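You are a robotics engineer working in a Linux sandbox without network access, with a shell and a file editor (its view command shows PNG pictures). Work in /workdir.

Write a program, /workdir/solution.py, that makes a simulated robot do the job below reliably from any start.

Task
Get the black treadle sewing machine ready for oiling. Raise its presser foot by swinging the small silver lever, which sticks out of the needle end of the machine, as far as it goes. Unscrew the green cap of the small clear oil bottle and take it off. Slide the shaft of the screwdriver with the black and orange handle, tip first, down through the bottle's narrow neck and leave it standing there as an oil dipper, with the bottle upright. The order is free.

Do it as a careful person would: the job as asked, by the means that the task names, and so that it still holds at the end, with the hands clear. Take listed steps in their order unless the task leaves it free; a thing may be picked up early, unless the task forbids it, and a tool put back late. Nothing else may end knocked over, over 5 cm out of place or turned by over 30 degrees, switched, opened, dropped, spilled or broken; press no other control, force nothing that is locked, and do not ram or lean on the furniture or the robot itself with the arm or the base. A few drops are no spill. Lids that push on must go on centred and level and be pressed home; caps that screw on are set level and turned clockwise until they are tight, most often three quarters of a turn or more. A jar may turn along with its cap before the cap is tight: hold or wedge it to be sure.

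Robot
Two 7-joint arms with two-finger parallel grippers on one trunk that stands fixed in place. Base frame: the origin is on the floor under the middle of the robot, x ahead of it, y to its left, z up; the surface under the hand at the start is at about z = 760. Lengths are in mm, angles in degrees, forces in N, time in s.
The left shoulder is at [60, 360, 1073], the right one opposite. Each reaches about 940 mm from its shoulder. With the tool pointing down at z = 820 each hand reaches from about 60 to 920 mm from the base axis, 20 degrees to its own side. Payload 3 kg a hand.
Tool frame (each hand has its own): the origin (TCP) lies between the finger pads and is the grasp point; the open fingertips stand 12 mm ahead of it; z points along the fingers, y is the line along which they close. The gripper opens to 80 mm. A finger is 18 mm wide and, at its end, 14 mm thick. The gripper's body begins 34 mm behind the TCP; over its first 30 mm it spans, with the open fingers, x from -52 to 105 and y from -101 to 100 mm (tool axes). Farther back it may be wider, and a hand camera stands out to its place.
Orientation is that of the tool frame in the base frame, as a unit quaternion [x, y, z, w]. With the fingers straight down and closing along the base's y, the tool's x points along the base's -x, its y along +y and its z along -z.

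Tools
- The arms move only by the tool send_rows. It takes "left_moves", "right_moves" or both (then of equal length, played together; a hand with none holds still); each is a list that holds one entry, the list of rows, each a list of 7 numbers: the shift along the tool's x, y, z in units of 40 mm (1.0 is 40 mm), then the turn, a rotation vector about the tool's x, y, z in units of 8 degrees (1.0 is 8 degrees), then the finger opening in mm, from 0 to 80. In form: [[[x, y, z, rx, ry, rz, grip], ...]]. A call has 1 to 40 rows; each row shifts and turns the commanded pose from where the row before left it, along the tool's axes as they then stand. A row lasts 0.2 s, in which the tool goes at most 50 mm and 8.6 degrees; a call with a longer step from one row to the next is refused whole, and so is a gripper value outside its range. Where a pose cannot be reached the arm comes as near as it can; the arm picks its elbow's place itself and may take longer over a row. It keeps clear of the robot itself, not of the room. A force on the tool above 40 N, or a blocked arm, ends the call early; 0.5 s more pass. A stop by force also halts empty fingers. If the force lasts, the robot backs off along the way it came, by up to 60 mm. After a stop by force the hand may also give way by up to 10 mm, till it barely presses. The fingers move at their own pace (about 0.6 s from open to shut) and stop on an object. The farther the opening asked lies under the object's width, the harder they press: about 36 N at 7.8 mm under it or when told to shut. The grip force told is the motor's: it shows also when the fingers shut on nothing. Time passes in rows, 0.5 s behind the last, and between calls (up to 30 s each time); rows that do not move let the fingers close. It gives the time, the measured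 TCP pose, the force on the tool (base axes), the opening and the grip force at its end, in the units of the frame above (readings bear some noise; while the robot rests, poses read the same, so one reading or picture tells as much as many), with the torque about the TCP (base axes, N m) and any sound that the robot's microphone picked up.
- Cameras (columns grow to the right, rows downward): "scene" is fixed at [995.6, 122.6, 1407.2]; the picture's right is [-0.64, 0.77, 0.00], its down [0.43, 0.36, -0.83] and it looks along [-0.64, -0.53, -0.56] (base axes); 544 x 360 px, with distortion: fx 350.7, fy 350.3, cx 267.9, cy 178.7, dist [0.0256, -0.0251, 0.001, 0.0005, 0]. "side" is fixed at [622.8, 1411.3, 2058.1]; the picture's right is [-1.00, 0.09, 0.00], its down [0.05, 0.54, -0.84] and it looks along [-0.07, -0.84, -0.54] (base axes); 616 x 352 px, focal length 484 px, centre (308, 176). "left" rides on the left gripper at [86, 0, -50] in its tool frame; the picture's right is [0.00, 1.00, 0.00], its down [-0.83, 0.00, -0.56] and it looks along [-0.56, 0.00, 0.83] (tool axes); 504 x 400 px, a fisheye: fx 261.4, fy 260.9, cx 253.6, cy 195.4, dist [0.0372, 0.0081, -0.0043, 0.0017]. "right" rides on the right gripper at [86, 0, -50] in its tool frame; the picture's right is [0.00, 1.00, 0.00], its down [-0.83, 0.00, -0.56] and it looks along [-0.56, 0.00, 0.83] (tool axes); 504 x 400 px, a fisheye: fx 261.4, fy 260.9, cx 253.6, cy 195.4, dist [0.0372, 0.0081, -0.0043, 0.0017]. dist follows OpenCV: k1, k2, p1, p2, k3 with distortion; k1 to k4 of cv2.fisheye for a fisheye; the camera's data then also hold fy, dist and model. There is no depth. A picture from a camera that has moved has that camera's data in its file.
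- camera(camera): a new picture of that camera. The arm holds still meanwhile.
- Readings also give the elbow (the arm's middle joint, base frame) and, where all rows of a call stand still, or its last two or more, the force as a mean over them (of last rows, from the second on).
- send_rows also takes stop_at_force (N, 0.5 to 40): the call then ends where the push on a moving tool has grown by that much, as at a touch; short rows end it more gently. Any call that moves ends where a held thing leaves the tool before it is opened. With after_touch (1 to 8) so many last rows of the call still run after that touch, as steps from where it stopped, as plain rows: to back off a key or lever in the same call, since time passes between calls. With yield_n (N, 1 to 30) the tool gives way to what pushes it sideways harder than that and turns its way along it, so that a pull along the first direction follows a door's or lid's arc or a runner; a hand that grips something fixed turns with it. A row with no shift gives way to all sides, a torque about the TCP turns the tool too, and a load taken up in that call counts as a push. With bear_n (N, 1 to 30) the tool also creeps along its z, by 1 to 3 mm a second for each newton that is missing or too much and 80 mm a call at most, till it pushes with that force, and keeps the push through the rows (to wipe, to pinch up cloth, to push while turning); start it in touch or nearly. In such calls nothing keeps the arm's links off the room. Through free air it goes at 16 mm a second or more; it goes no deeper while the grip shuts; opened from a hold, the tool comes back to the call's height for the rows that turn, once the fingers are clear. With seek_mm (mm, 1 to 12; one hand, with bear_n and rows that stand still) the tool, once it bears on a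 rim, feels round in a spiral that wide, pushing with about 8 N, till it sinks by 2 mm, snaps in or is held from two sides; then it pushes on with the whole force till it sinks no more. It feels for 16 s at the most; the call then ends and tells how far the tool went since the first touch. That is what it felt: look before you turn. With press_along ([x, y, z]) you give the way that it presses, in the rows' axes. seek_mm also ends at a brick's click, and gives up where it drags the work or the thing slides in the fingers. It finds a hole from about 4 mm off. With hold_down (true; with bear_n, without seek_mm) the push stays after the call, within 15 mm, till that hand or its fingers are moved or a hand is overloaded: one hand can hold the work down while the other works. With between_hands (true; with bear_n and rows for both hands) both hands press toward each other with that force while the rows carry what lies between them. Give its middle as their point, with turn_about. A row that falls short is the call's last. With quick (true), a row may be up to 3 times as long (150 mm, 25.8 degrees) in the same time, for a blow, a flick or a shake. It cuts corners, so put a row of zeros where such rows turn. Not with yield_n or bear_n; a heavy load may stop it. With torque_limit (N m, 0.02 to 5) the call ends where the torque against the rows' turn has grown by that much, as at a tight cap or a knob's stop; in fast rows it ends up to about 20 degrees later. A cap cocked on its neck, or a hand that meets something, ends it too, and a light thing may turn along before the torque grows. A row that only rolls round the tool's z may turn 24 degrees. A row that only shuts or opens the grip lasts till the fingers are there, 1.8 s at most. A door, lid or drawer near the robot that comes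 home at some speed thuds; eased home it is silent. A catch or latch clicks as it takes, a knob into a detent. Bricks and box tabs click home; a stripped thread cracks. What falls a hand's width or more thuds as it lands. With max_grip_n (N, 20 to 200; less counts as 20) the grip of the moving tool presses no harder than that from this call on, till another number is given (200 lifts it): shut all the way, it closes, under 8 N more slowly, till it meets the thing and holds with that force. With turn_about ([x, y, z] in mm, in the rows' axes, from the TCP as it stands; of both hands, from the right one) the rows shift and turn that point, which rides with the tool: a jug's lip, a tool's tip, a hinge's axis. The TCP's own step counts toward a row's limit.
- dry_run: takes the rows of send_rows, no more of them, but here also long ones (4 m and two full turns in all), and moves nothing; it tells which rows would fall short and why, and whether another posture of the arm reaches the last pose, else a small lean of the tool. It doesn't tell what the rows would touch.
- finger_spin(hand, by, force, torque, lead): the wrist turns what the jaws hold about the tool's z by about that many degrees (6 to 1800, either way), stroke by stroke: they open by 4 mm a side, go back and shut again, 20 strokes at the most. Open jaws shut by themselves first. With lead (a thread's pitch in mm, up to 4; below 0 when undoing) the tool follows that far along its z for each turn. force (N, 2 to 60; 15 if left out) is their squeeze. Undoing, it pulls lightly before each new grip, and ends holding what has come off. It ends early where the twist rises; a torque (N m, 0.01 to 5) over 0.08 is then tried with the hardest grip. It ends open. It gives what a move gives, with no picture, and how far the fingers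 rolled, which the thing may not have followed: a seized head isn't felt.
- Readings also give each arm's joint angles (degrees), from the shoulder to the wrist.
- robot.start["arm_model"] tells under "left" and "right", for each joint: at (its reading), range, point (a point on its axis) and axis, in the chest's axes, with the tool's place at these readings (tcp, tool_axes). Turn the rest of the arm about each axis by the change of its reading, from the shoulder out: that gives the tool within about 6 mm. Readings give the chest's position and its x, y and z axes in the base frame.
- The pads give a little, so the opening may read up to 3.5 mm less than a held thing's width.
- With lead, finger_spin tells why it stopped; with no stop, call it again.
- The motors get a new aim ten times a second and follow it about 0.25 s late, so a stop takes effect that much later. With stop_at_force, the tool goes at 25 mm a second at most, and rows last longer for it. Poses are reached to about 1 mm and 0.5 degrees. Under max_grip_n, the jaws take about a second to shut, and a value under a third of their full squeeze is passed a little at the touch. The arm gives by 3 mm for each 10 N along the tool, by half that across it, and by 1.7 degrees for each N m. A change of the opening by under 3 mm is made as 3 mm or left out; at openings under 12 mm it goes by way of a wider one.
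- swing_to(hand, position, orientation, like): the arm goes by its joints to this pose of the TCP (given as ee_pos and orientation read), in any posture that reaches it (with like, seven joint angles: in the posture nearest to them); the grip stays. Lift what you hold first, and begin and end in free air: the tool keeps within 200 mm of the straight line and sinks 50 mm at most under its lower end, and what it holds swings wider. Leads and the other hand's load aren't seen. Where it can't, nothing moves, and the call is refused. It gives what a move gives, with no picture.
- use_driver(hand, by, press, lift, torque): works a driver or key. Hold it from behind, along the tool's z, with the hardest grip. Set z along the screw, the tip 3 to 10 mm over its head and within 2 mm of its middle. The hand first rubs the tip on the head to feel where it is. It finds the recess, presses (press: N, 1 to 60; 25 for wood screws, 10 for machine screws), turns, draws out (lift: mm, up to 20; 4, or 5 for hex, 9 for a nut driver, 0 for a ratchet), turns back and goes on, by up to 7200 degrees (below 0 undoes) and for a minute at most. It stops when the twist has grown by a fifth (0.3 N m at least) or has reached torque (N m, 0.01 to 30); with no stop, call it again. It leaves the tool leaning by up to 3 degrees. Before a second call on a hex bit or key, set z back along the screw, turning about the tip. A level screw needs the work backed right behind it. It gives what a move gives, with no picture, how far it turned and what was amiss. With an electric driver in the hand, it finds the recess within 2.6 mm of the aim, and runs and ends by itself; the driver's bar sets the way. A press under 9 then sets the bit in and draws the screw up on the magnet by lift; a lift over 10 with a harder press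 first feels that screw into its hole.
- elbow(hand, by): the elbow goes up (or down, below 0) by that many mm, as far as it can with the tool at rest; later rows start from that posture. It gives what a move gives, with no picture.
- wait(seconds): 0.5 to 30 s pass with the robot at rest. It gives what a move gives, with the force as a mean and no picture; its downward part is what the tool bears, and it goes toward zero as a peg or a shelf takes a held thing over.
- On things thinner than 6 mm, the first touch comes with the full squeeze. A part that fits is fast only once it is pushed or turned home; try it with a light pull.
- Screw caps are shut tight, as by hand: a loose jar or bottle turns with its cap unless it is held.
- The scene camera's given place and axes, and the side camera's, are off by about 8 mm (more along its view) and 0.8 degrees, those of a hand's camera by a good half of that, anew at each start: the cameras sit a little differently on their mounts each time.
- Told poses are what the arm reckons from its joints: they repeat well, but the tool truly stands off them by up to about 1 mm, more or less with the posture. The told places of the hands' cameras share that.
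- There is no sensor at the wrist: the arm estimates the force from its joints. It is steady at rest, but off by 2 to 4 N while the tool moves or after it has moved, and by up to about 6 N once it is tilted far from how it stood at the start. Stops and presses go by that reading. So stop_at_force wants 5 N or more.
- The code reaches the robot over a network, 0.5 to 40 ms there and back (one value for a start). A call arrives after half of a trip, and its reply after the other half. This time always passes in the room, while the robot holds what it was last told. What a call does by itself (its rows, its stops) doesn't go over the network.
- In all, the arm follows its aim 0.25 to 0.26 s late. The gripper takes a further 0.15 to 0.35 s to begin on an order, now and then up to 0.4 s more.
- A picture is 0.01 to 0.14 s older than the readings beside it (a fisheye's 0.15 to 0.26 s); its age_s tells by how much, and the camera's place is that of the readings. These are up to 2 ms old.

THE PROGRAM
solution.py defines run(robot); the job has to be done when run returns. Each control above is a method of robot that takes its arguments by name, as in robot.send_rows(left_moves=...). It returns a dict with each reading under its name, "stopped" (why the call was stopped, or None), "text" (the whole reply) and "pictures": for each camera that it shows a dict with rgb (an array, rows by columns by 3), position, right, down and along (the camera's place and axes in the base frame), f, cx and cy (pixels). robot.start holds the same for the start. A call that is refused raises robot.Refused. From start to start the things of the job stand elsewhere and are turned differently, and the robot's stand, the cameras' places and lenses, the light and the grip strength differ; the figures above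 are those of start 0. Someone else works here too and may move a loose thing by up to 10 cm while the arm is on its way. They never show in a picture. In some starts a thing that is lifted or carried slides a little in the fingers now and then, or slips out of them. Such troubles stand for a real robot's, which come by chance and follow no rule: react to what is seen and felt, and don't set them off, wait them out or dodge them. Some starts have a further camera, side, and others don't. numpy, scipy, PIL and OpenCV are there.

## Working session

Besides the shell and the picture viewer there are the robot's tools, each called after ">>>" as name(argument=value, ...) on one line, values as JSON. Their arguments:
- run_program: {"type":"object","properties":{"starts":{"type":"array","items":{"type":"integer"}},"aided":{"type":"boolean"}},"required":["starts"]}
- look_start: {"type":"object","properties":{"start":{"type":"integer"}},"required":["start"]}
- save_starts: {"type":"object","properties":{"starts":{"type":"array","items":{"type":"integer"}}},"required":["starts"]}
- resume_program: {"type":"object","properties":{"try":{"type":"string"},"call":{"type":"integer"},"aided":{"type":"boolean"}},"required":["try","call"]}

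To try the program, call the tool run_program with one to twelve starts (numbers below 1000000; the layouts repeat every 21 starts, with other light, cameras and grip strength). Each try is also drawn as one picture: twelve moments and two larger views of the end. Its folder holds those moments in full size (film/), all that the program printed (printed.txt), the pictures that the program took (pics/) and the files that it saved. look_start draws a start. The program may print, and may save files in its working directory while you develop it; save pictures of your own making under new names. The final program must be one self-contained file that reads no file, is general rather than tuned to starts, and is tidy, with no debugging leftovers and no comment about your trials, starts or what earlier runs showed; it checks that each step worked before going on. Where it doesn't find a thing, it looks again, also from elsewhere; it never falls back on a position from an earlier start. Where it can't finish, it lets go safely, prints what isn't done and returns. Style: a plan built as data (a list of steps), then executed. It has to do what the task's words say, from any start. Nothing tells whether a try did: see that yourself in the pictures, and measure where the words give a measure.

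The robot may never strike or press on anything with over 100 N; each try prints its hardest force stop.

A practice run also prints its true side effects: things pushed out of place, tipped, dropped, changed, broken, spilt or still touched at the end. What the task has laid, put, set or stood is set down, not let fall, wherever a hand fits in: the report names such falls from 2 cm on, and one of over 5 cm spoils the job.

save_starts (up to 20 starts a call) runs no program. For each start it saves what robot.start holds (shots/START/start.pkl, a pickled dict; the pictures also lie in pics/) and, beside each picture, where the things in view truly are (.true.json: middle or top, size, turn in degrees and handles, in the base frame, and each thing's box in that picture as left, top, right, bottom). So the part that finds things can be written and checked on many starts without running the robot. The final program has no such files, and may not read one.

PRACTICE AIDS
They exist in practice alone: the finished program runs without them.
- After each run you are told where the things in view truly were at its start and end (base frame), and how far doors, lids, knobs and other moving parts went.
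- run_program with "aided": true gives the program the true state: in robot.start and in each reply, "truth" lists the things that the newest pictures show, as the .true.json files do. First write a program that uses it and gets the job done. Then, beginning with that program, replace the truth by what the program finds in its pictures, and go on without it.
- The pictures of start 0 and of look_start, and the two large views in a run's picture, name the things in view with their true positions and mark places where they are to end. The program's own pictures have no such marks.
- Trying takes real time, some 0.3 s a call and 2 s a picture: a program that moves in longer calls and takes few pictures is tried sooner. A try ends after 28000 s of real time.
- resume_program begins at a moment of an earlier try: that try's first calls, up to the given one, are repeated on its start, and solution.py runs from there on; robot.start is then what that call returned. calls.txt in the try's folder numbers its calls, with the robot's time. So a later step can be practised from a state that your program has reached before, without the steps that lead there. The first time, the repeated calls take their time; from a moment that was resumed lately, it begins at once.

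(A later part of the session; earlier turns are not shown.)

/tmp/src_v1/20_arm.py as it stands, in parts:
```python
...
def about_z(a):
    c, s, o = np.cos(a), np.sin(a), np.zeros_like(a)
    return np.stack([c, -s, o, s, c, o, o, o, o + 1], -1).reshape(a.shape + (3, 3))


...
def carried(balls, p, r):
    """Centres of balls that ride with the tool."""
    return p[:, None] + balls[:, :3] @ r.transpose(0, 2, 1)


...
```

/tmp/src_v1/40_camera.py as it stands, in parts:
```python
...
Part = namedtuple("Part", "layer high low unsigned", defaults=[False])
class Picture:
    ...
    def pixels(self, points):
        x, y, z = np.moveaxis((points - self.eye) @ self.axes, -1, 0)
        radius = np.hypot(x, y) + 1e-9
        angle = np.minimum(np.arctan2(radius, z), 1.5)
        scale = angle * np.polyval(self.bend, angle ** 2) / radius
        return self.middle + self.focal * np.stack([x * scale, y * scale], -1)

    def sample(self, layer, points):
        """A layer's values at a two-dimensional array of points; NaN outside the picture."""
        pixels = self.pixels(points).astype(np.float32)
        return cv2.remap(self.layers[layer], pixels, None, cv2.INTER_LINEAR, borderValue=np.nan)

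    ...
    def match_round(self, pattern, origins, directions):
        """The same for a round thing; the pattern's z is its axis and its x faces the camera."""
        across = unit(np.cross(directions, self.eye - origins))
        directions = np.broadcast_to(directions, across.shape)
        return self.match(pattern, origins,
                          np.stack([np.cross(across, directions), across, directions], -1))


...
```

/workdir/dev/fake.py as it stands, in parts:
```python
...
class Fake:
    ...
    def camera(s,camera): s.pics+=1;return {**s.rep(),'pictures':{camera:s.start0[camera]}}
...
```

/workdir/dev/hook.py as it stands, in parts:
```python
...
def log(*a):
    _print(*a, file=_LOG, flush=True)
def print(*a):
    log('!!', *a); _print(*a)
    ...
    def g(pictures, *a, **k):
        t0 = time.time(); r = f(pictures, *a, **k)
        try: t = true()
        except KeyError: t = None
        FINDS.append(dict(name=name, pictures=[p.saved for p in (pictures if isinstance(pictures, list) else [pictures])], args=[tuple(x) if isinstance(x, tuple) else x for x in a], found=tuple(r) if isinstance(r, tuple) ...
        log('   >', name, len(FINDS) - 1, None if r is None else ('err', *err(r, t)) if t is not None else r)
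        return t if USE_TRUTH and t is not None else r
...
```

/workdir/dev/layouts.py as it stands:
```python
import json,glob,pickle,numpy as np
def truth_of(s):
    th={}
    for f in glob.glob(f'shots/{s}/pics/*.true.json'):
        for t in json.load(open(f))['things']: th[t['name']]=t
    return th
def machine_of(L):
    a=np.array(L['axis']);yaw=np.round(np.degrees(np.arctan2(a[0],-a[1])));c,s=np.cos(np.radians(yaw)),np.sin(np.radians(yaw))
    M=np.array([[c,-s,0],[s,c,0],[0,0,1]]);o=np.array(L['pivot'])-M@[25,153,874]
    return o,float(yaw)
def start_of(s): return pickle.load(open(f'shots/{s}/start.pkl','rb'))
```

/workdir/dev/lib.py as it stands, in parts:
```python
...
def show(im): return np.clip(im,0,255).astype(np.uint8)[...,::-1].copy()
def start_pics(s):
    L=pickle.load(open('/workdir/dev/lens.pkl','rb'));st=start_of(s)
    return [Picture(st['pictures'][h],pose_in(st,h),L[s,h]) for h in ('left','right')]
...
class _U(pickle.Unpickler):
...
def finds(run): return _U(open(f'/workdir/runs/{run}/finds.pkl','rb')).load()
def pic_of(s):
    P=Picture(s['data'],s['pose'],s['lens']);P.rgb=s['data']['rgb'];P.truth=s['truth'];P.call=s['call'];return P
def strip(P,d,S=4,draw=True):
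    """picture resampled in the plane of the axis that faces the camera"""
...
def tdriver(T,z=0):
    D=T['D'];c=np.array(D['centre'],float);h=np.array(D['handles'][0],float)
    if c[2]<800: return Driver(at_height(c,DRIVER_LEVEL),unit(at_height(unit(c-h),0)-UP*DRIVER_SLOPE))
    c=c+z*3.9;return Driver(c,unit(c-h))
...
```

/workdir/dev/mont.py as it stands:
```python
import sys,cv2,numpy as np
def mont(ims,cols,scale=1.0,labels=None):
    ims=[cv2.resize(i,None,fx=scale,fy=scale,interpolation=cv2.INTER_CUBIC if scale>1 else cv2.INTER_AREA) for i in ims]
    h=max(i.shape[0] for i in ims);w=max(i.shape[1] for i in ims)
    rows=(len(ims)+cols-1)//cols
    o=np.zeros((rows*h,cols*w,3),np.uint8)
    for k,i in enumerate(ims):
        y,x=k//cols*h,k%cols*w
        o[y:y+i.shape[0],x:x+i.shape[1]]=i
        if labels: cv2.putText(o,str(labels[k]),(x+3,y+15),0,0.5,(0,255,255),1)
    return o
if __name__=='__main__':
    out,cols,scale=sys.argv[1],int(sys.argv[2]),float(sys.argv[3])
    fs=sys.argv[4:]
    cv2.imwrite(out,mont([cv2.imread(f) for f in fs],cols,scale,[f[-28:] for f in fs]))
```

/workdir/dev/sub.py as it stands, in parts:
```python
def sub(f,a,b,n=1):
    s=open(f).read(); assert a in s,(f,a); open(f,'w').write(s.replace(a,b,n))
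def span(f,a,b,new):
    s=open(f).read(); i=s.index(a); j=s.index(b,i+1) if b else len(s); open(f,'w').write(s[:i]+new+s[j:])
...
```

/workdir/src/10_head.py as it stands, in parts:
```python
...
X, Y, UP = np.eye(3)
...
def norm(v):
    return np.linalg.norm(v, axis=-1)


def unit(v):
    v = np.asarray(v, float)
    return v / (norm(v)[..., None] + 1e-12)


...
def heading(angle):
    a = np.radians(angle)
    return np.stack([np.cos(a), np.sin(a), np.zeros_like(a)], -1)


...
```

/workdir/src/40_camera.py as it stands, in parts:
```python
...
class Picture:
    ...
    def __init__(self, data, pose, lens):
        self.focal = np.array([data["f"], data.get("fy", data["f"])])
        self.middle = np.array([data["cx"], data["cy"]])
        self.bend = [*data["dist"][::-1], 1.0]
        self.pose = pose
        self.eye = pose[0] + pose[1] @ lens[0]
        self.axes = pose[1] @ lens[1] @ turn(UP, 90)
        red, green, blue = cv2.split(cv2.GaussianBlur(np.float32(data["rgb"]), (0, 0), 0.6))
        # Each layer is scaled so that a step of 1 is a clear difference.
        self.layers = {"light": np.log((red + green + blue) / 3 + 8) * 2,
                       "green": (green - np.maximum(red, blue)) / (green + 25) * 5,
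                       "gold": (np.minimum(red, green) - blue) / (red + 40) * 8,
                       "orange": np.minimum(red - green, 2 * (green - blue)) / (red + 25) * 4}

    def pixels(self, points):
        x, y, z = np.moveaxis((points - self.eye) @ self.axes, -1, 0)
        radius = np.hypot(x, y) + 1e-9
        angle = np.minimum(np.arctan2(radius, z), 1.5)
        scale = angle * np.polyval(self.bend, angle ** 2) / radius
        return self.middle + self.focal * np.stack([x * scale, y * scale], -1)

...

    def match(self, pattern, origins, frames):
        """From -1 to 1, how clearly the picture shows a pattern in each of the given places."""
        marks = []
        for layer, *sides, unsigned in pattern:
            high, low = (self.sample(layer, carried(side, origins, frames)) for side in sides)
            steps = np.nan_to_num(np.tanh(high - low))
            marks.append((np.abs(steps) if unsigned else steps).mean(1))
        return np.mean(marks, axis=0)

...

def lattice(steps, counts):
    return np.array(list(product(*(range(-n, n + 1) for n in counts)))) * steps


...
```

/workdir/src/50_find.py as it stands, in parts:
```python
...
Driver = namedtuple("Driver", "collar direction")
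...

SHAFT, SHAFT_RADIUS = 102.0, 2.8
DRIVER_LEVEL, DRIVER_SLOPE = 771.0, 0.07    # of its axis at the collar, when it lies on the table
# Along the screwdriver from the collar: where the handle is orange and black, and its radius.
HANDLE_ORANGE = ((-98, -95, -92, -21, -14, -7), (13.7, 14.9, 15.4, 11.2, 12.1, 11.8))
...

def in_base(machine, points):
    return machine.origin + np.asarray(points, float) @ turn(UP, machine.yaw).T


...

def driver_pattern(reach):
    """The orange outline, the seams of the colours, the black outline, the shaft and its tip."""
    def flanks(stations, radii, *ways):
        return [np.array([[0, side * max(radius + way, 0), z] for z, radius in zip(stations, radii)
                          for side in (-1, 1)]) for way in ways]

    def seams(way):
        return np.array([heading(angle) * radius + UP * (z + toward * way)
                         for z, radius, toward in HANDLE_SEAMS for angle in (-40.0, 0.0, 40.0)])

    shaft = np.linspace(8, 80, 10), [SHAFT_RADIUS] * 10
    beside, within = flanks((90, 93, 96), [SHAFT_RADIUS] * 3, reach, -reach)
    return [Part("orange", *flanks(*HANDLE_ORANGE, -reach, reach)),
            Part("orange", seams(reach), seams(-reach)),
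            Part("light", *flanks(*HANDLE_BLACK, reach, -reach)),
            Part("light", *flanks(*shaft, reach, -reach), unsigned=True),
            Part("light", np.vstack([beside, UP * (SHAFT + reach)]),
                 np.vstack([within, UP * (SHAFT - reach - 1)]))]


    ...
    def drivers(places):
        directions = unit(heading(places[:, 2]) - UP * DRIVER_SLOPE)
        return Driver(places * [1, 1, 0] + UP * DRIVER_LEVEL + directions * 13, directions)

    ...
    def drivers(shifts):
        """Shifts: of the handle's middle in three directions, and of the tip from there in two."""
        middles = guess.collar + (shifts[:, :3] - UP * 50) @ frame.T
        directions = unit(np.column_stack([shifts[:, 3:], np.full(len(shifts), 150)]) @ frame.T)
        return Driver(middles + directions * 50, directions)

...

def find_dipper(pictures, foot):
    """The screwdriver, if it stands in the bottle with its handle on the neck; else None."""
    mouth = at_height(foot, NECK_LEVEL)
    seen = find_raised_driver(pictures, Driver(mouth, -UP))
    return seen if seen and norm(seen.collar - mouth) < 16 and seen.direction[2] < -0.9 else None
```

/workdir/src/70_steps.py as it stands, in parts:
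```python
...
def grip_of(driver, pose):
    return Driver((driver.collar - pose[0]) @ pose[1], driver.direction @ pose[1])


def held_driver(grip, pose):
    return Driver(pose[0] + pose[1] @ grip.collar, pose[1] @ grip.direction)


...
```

View /workdir/view/a.png

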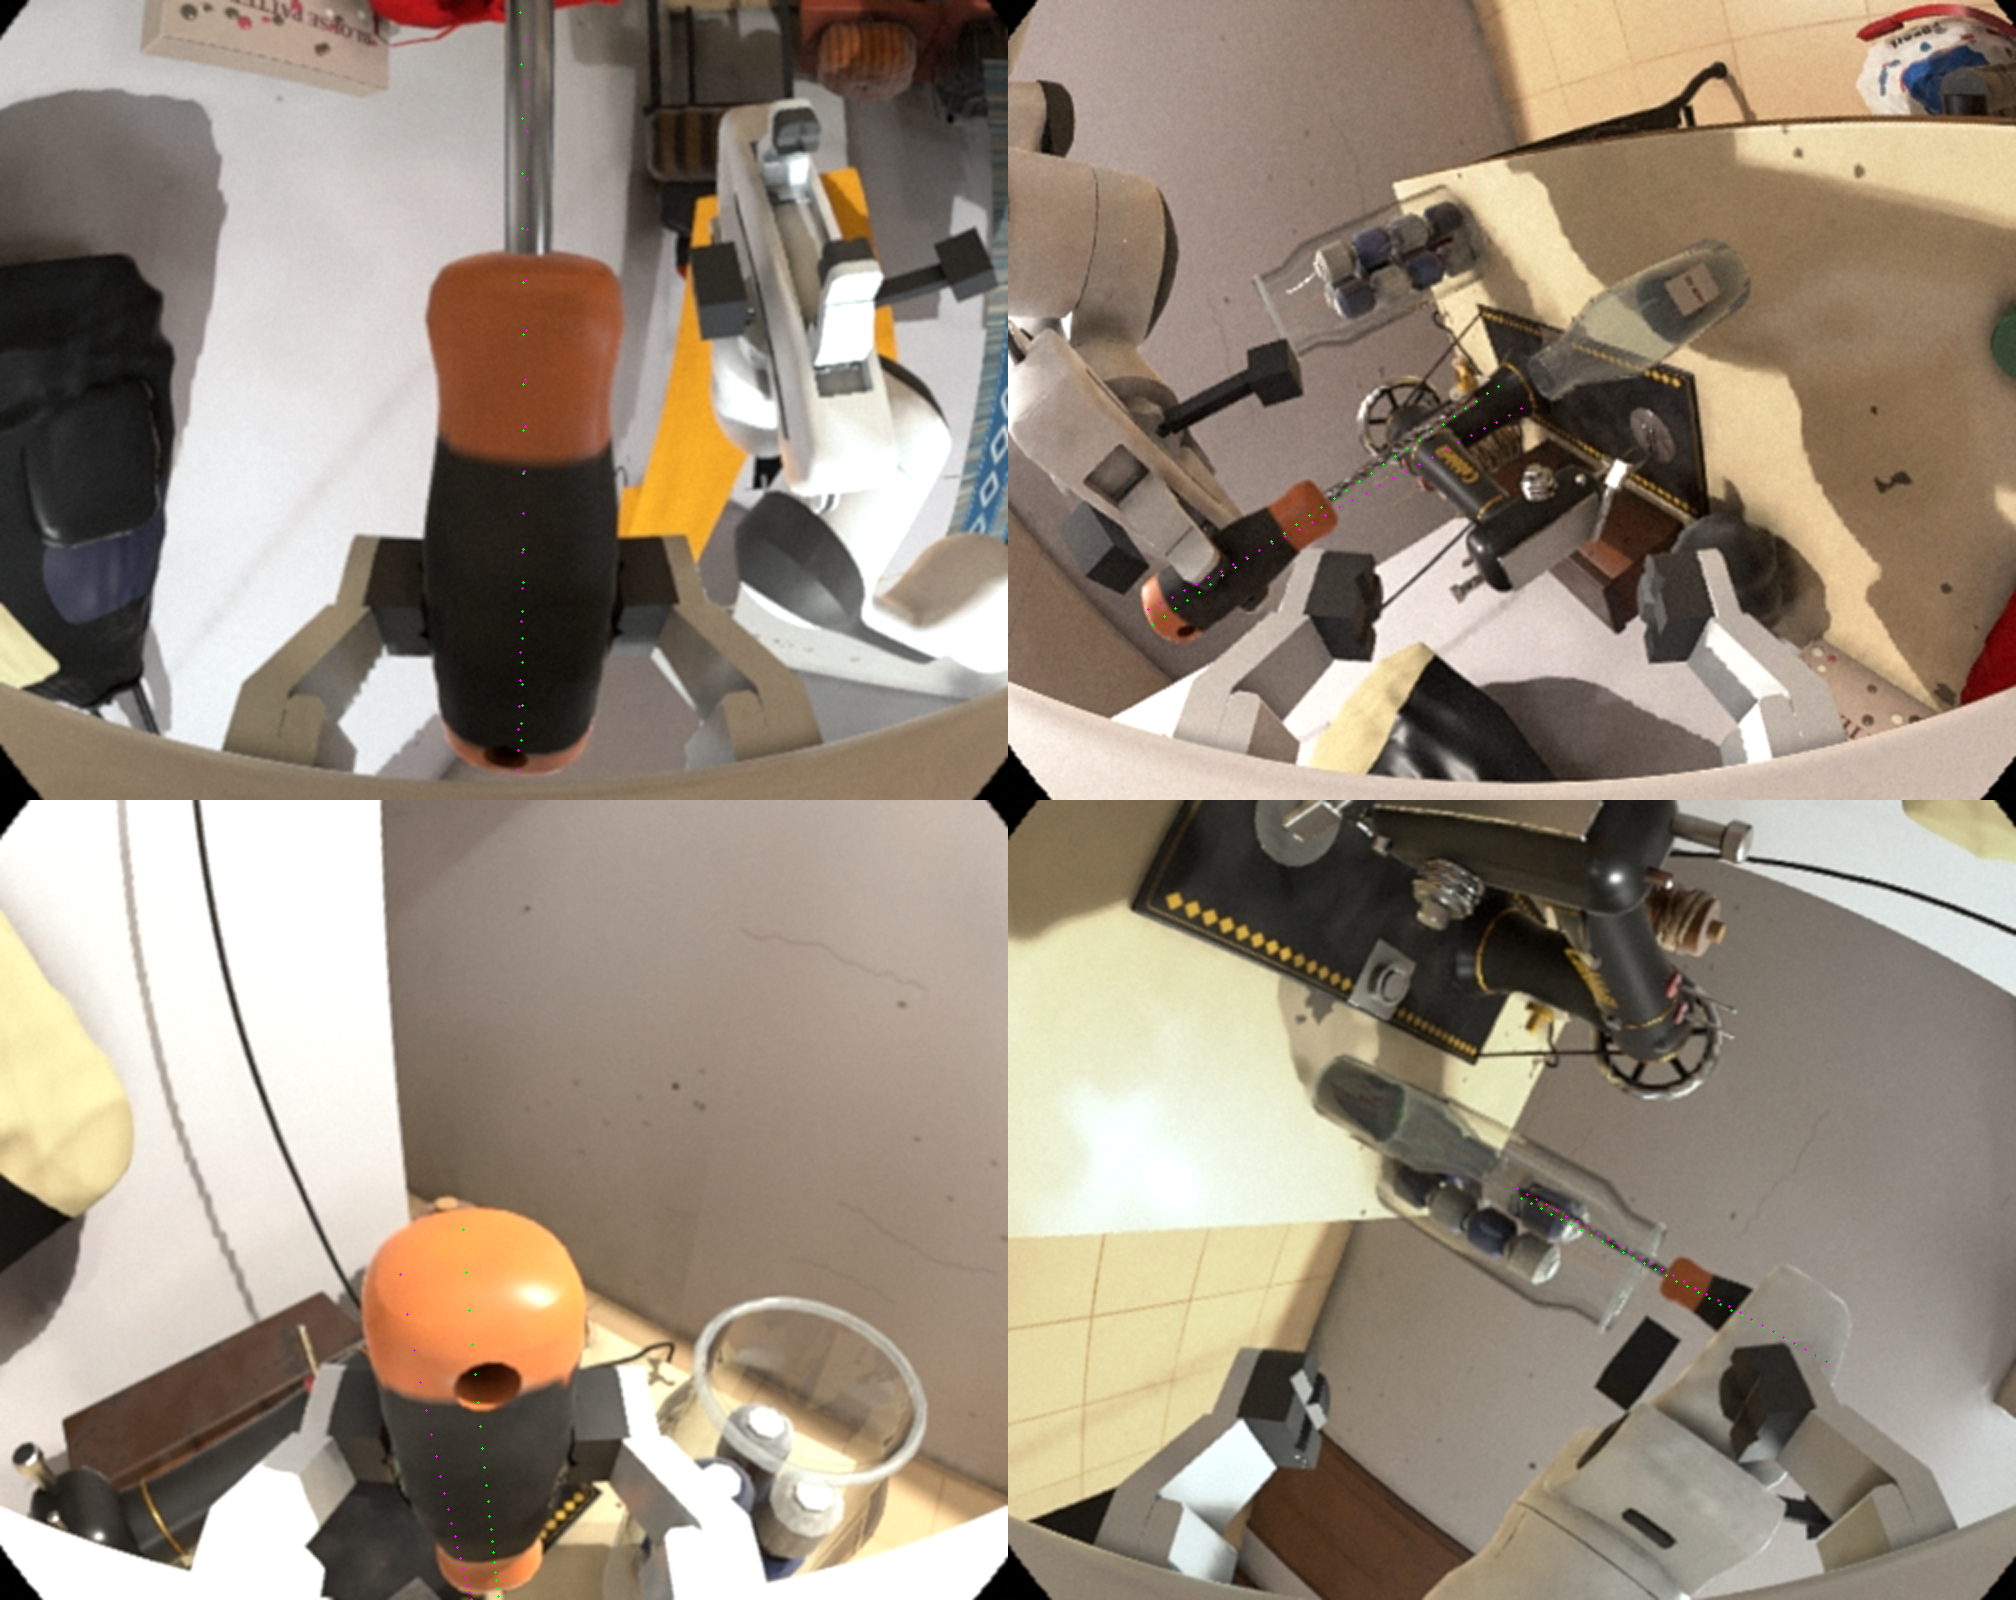

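```bash
cd /workdir && cat > dev/v5.py <<'E'
from lib import *
ims=[]
for a in sys.argv[1:]:
    run,k=a.split(':');f=finds('016_start'+run)[int(k)];P=pic_of(f['pictures'][0]);p,r=P.pose
    t=tdriver(f['truth'],r[:,2]);g=grip_of(t,P.pose);g=Driver(g.collar*[1,0,1],unit(g.direction*[1,0,1]));t=held_driver(g,P.pose)
    print(a,g,(P.eye-p)@r)
    im=show(P.rgb*1.1);S=2;im=cv2.resize(im,None,fx=S,fy=S,interpolation=cv2.INTER_CUBIC)
    across=unit(np.cross(t.direction,P.eye-t.collar));fr=np.stack([np.cross(across,t.direction),across,t.direction],-1)
    for part in driver_pattern(0.01):
        for u,v in P.pixels(t.collar+part.high@fr.T): cv2.circle(im,(int((u+.5)*S),int((v+.5)*S)),2,(0,255,0),-1)
    ims.append(im[:,300:720])
cv2.imwrite('view/a.png',np.vstack([np.hstack(ims[:4]),np.hstack(ims[4:])]))
E
python dev/v5.py 0:9 1:9 13:10 4:16 5:13 6:11 7:9 4:18
```

```text
0:9 Driver(collar=array([-48.8,   0. ,  -3. ]), direction=array([-1. ,  0. , -0.1])) [ 79.8   1.5 -48.9]
1:9 Driver(collar=array([55.6, -0. , 25.5]), direction=array([ 0.9, -0. ,  0.4])) [ 81.   -4.2 -42.5]
13:10 Driver(collar=array([60.8,  0. , 15.1]), direction=array([1. , 0. , 0.2])) [ 82.2  -2.4 -49.6]
4:16 Driver(collar=array([-49.2,   0. ,   4.5]), direction=array([-1. ,  0. ,  0.1])) [ 86.1  -2.1 -53.2]
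5:13 Driver(collar=array([-49.4,   0. ,   4.5]), direction=array([-1. ,  0. ,  0.1])) [ 82.2   0.3 -42.6]
6:11 Driver(collar=array([-58.3,   0. ,  -4.5]), direction=array([-1. ,  0. , -0.1])) [ 88.5   5.6 -47.2]
7:9 Driver(collar=array([-48.2,   0. ,   4.4]), direction=array([-1. , -0. ,  0.1])) [ 90.8   1.8 -59.7]
4:18 Driver(collar=array([-49.2,  -0. ,   4.5]), direction=array([-1. , -0. ,  0.1])) [ 86.1  -2.1 -53.2]
```

View /workdir/view/a.png

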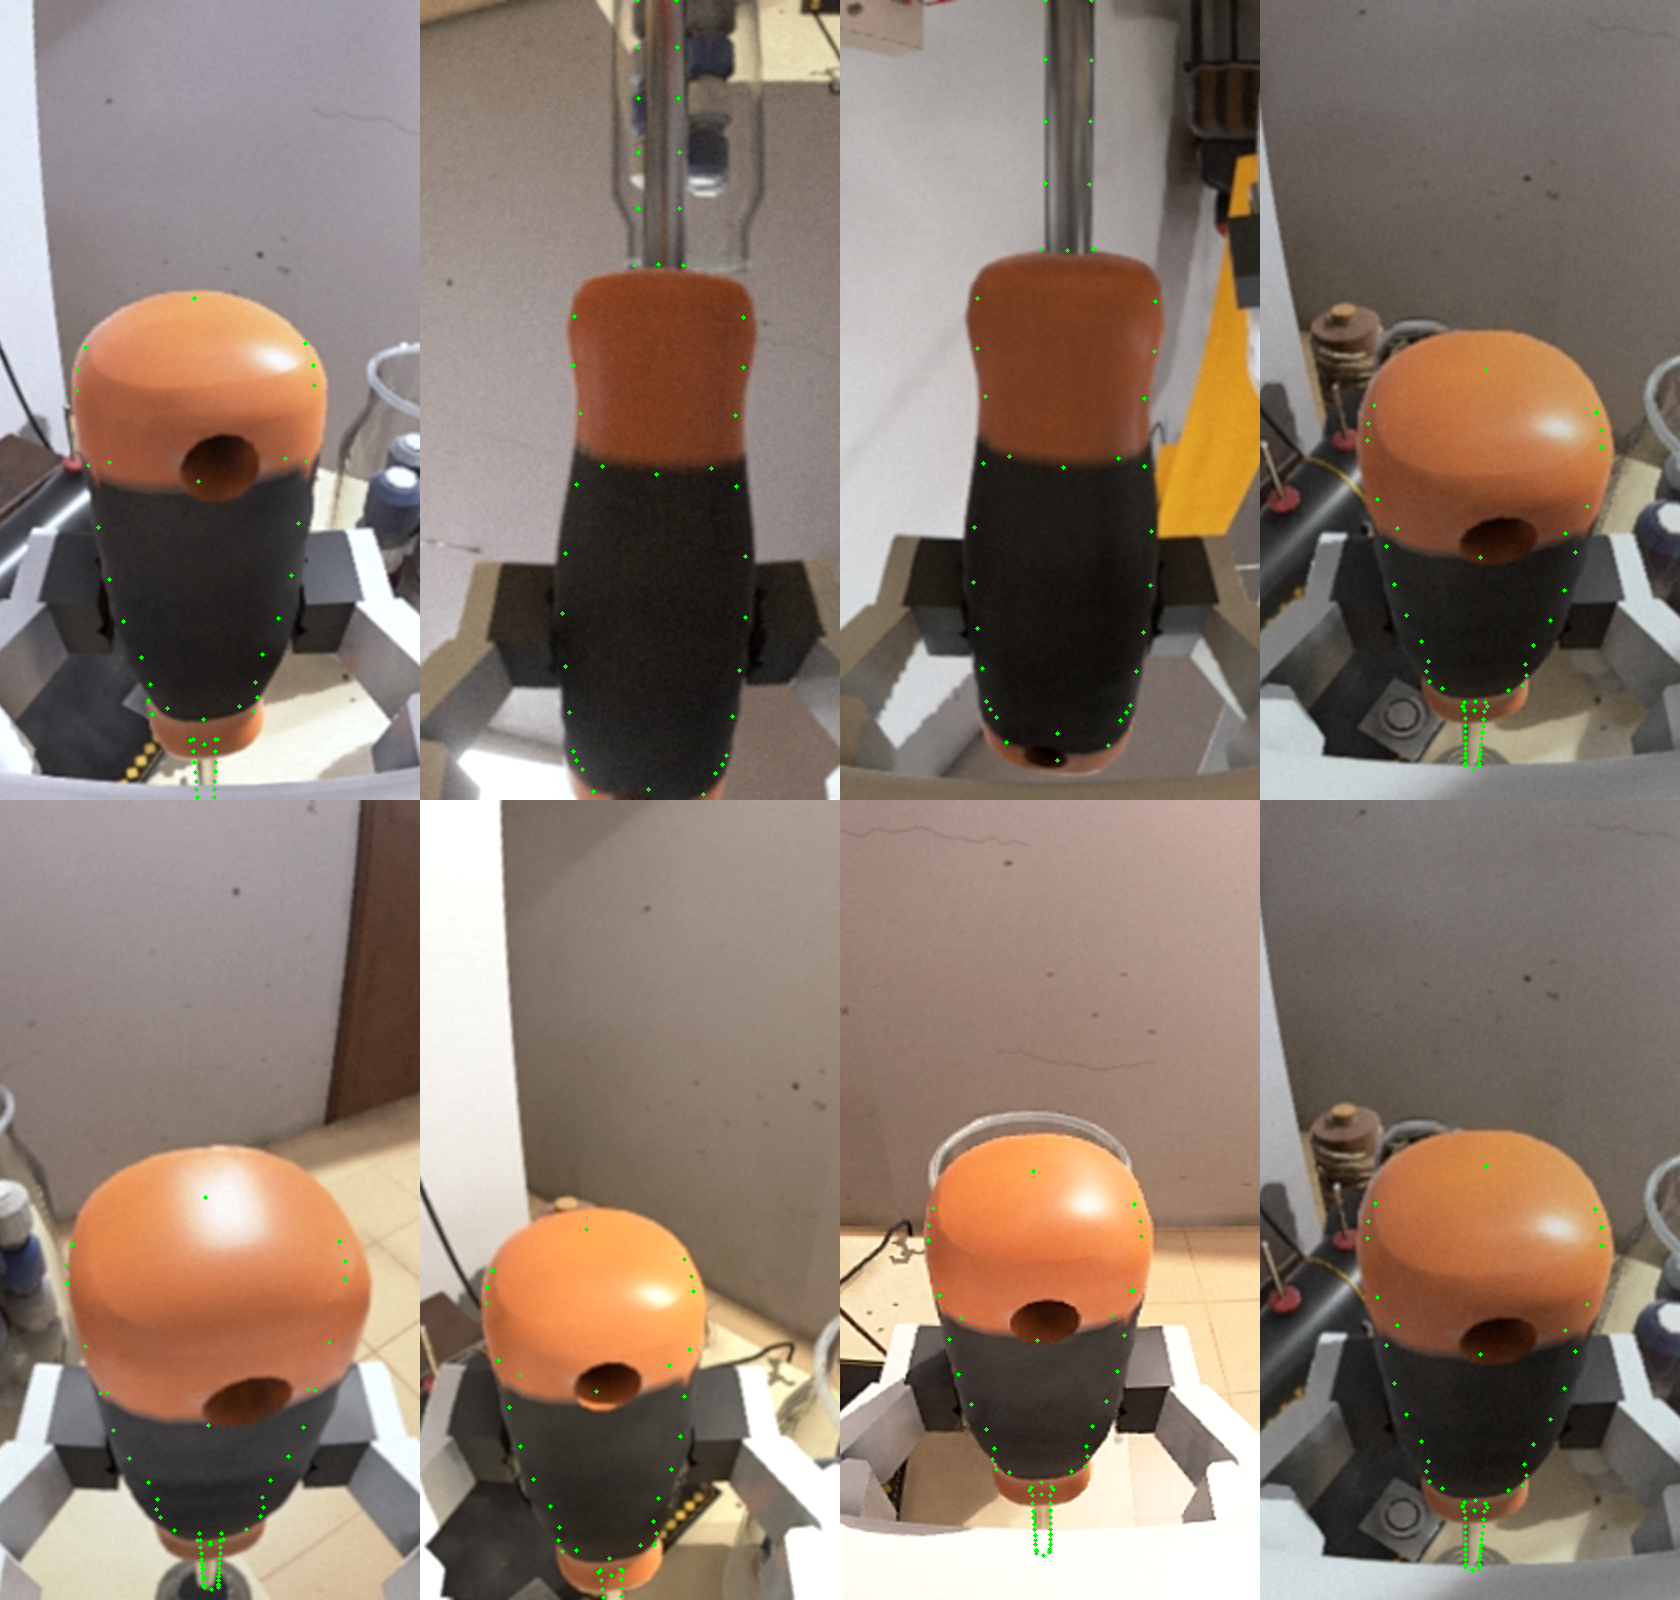

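```bash
cd /workdir && cat > dev/v6.py <<'E'
from lib import *
F=finds('016_start9');ims=[]
for run,k in (('016_start9',13),('016_start9',14),('016_start3',9),('016_start13',8),('016_start3',10)):
    f=finds(run)[k];P=pic_of(f['pictures'][0]);d=tdriver(f['truth']) if f['found'] is None else Driver(*f['found'])
    ims.append(strip(P,d,S=7))
cv2.imwrite('view/a.png',np.vstack(ims))
E
python dev/v6.py
```

```text
(no output)
```

View /workdir/view/a.png

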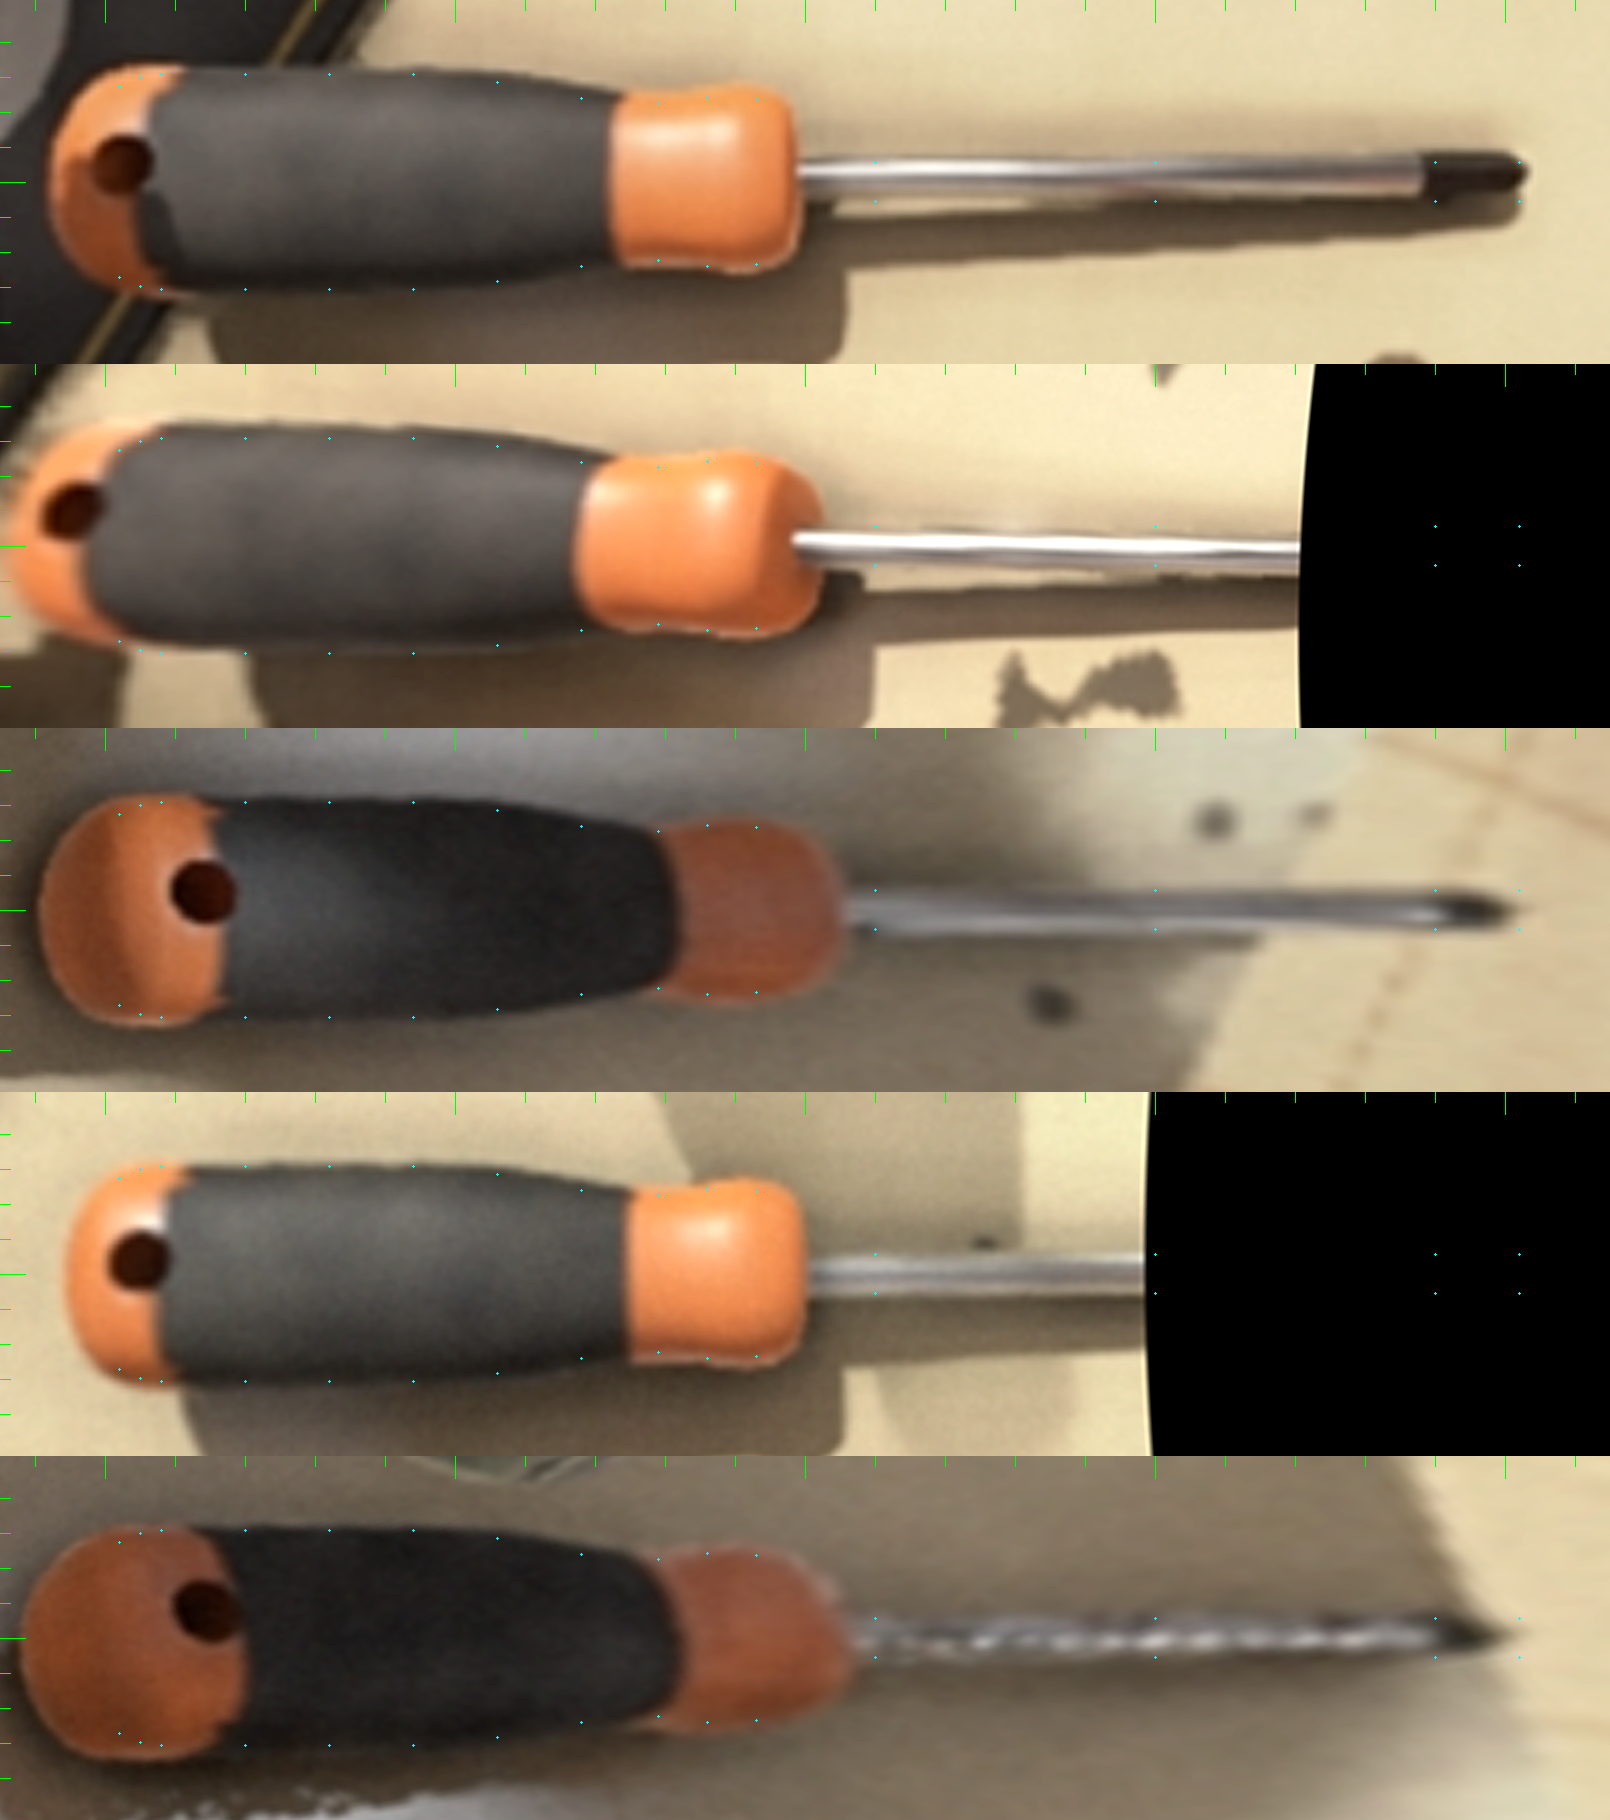

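```bash
cd /workdir && cat >> dev/lib.py <<'E'
def dataset(starts=True):
    """(label, picture, truth dict, tool z of holder or 0)"""
    out=[]
    for x in _U(open('/workdir/dev/set.pkl','rb')).load():
        P=pic_of(x['s']);out.append((f"{x['run'][4:]}:{x['k']}:{x['name'][5:9]}",P,x['s']['truth']))
    if starts:
        SH={'hair oil bottle':'B','hair oil cap':'C','cross screwdriver':'D','treadle machine foot lever':'L'}
        for s in range(40):
            T={SH.get(k,k):v for k,v in truth_of(s).items()};st=start_of(s)
            for h,P in zip(('left','right'),start_pics(s)):
                P.rgb=st['pictures'][h]['rgb'];out.append((f'S{s}{h[0]}',P,T))
    return out
E
cat > dev/v7.py <<'E'
from lib import *
A=[];B=[]
for lab,P,T in dataset():
    if 'D' not in T or T['D']['centre'][2]>800: continue
    d=tdriver(T)
    if norm(P.eye-d.collar)>520: continue
    im=cv2.GaussianBlur(np.float32(P.rgb),(0,0),.6)
    g=lambda pts: cv2.remap(im,P.pixels(pts)[None].astype(np.float32),None,cv2.INTER_LINEAR,borderValue=(np.nan,)*3)[0]
    side=np.cross(d.direction,UP)
    a=g(np.array([d.collar+d.direction*z+side*y+UP*6 for z in (-18,-13,-8) for y in (-5,0,5)]))
    if np.isnan(a).any() or np.median(a[:,0]-a[:,1])<20: continue
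    A.append(a);B.append(im[20:280:6,20:480:6].reshape(-1,3))
print(len(A))
A=np.concatenate(A);B=np.concatenate(B)
im=np.full((800,800,3),255,np.uint8)
def pl(C,col):
    r,g,b=C.T
    for x,y in zip((r-g)/(r+25),(g-b)/(r+25)): 
        u,v=int(100+x*800),int(700-y*800)
        if 0<=u<799 and 0<=v<799: im[v:v+2,u:u+2]=col
pl(B[::3],(160,160,160));pl(A,(0,0,255))
for t in np.arange(0,.81,.1): cv2.line(im,(int(100+t*800),0),(int(100+t*800),800),(0,200,0));cv2.line(im,(0,int(700-t*800)),(800,int(700-t*800)),(0,200,0))
cv2.imwrite('view/a.png',im)
E
python dev/v7.py
```

```text
87
```

View /workdir/view/a.png

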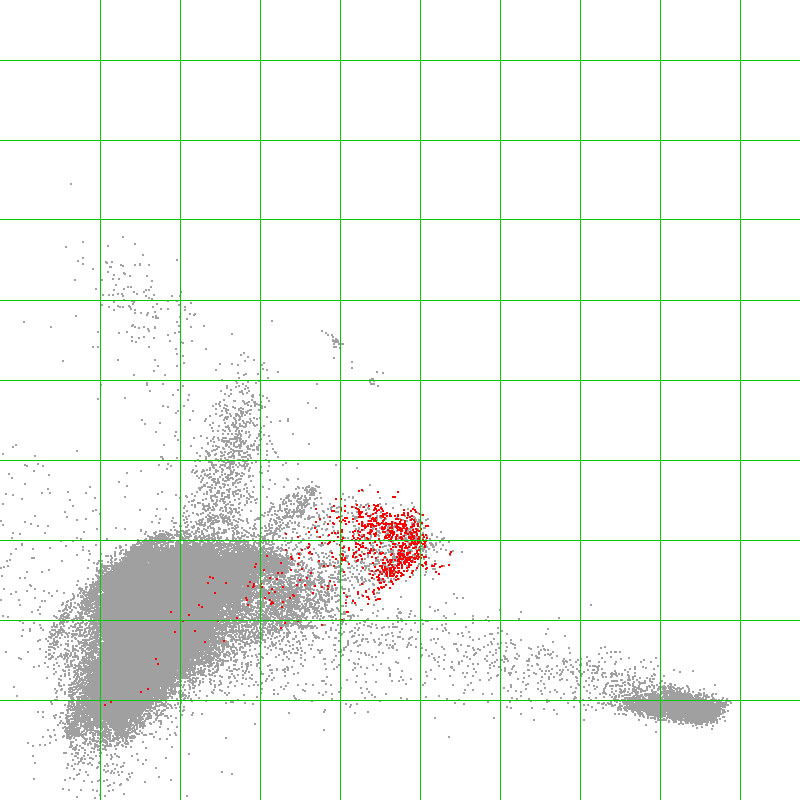

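```bash
cd /workdir && cp -r src /workdir/dev/src_016 && cat dev/sub.py && cat > dev/e30.py <<'E'
exec(open('dev/sub.py').read())
span(C,'        red, green, blue = cv2.split','    def pixels','''        red, green, blue = cv2.split(cv2.GaussianBlur(np.float32(data["rgb"]), (0, 0), 0.6))
        hue = np.dstack([red - green, green - blue]) / (red[..., None] + 25)
        # Each layer is scaled so that a step of 1 is a clear difference.
        self.layers = {"light": np.log((red + green + blue) / 3 + 8) * 2,
                       "green": (green - np.maximum(red, blue)) / (green + 25) * 5,
                       "gold": (np.minimum(red, green) - blue) / (red + 40) * 8,
                       "orange": np.maximum(2 - 8 * norm(hue - np.float32([0.36, 0.19])), 0)}

''')
span(C,'    def match(self','def lattice','''    def contrast(self, parts):
        """From -1 to 1, how clearly the picture shows a pattern, for each row of its points."""
        marks = []
        for layer, high, low, unsigned in parts:
            steps = np.nan_to_num(np.tanh(self.sample(layer, high) - self.sample(layer, low)))
            marks.append((np.abs(steps) if unsigned else steps).mean(1))
        return np.mean(marks, axis=0)

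    def match(self, pattern, origins, frames):
        """How clearly the picture shows a pattern in each of the given places."""
        return self.contrast([Part(layer, carried(high, origins, frames),
                                   carried(low, origins, frames), unsigned)
                              for layer, high, low, unsigned in pattern])

    def match_upright(self, pattern, feet):
        """The same for an upright round thing; the pattern's x faces the camera."""
        dx, dy, _ = (self.eye - feet).T
        return self.match(pattern, feet, about_z(np.arctan2(dy, dx)))

    def outline(self, marks, origins, directions):
        """Points on the outline of a round thing as it is seen, and the way outward from them.

        A mark is a station along the axis, the radius there, how much of that is a rounded edge,
        and the way outward in the picture: 0 and 180 across the axis, 90 along it.
        """
        station, radius, edge, angle = np.asarray(marks, float).T[..., None]
        axis = directions[:, None]
        centres = origins[:, None] + axis * station
        view = self.eye - centres
        across = unit(np.cross(axis, view))
        outward = (across * np.cos(np.radians(angle))
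                   + unit(np.cross(view, across)) * np.sin(np.radians(angle)))
        normal = outward + view * radius / (view ** 2).sum(-1, keepdims=True)
        radial = unit(normal - axis * (axis * normal).sum(-1, keepdims=True))
        return centres + radial * (radius - edge) + unit(normal) * edge, outward


''')
E
echo
```

```text
def sub(f,a,b,n=1):
    s=open(f).read(); assert a in s,(f,a); open(f,'w').write(s.replace(a,b,n))
def span(f,a,b,new):
    s=open(f).read(); i=s.index(a); j=s.index(b,i+1) if b else len(s); open(f,'w').write(s[:i]+new+s[j:])
H='src/10_head.py';A='src/20_arm.py';L='src/30_plan.py';C='src/40_camera.py';F='src/50_find.py';R='src/60_robot.py';S='src/70_steps.py';P='src/80_run.py'
```

```bash
cd /workdir && cat > dev/e30.py <<'E'
exec(open('dev/sub.py').read())
span(C,'        red, green, blue = cv2.split','    def pixels','''        red, green, blue = cv2.split(cv2.GaussianBlur(np.float32(data["rgb"]), (0, 0), 0.6))
        hue = np.dstack([red - green, green - blue]) / (red[..., None] + 25)
        # Each layer is scaled so that a step of 1 is a clear difference.
        self.layers = {"light": np.log((red + green + blue) / 3 + 8) * 2,
                       "green": (green - np.maximum(red, blue)) / (green + 25) * 5,
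                       "gold": (np.minimum(red, green) - blue) / (red + 40) * 8,
                       "orange": np.maximum(2 - 8 * norm(hue - np.float32([0.36, 0.19])), 0)}

''')
span(F,'# Along the screwdriver from','def in_base','''# Rings round the screwdriver's axis: how far from the collar, radius, and rounding of their edge.
BUTT_END, COLLAR_END = (-94.5, 16.0, 11.0), (-6.0, 13.0, 6.0)
BUTT_SEAM, COLLAR_SEAM = (-90.5, 15.0, 0.0), (-25.3, 11.5, 0.0)
ORANGE_RINGS = [(-21, 11.9, 0), (-14, 12.4, 0)]
BLACK_RINGS = [(-80, 15.6, 0), (-68, 15.6, 0), (-56, 15.6, 0), (-44, 14.9, 0), (-34, 13.2, 0)]
SHAFT_RINGS = [(along, 2.8, 0) for along in range(8, 84, 8)]
TIP_RINGS = [(along, 2.8, 0) for along in (90, 93, 96)]


''')
sub(F,'SHAFT, SHAFT_RADIUS = 102.0, 2.8','SHAFT = 102.0')
span(F,'def driver_pattern','def find_dipper','''def driver_pattern(picture, driver, reach):
    """The screwdriver as seen from there: orange outline, seams, black outline, shaft and tip."""
    eye = picture.eye - driver.collar
    eye = X * norm(np.cross(eye, driver.direction)) + UP * (eye @ driver.direction)

    def edge(rings, angles, seam=0):
        """Points on the rings, and the way outward; an angle of 90 is toward the tip."""
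        along, radius, rounding, angle = np.array([(*ring, a) for ring in rings for a in angles]).T
        view = eye - np.outer(along, UP)
        ahead, (cos, sin, _) = unit(np.cross(view, Y)), heading(angle).T
        outward = np.outer(cos, Y) + ahead * sin[:, None]
        normal = unit(outward + view * (radius / norm(view) ** 2)[:, None])
        radial = np.column_stack([sin, cos, 0 * sin]) if seam else unit(normal * [1, 1, 0])
        points = (np.outer(along, UP) + radial * (radius - rounding)[:, None]
                  + normal * rounding[:, None])
        return np.array([points, ahead * seam if seam else outward])

    def part(layer, inside, *edges, unsigned=False):
        points, outward = np.concatenate(edges, 1)
        step = outward * reach * inside
        return Part(layer, points - step, points + step, unsigned)

    return [part("orange", 1, edge([BUTT_END], range(180, 361, 30)), edge(ORANGE_RINGS, (0, 180)),
                 edge([COLLAR_END], range(0, 181, 30))),
            part("orange", 1, edge([BUTT_SEAM], (35, 55, 125, 145), 1),
                 edge([COLLAR_SEAM], (40, 65, 90, 115, 140), -1)),
            part("light", -1, edge(BLACK_RINGS, (0, 180))),
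            part("light", -1, edge(SHAFT_RINGS, (0, 180)), unsigned=True),
            part("light", -1, edge(TIP_RINGS, (0, 180)), edge([(SHAFT - 2, 2, 2)], (90,)))]


def driver_score(pictures, near, reach, drivers, parts=5):
    """Rates parameters by the screwdrivers that they give, which are seen as the one `near` is."""
    patterns = [driver_pattern(picture, near, reach)[:parts] for picture in pictures]
    return lambda places: sum(picture.match_round(pattern, *drivers(places))
                              for picture, pattern in zip(pictures, patterns))


''')
E
python dev/e30.py; grep -n "def about_z" -A6 src/*.py; grep -n "def carried" -A6 src/*.py
```

```text
src/20_arm.py:40:def about_z(a):
src/20_arm.py-41-    c, s, o = np.cos(a), np.sin(a), np.zeros_like(a)
src/20_arm.py-42-    return np.stack([c, -s, o, s, c, o, o, o, o + 1], -1).reshape(a.shape + (3, 3))
src/20_arm.py-43-
src/20_arm.py-44-
src/20_arm.py-45-class Kinematics:
src/20_arm.py-46-    """One arm's model. Postures q are arrays of shape (n, 7)."""
src/20_arm.py:121:def carried(balls, p, r):
src/20_arm.py-122-    """Centres of balls that ride with the tool."""
src/20_arm.py-123-    return p[:, None] + balls[:, :3] @ r.transpose(0, 2, 1)
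src/20_arm.py-124-
src/20_arm.py-125-
src/20_arm.py-126-def ball_gap(first, first_radii, second, second_radii):
src/20_arm.py-127-    """The least gap between two sets of balls, for each posture."""
```

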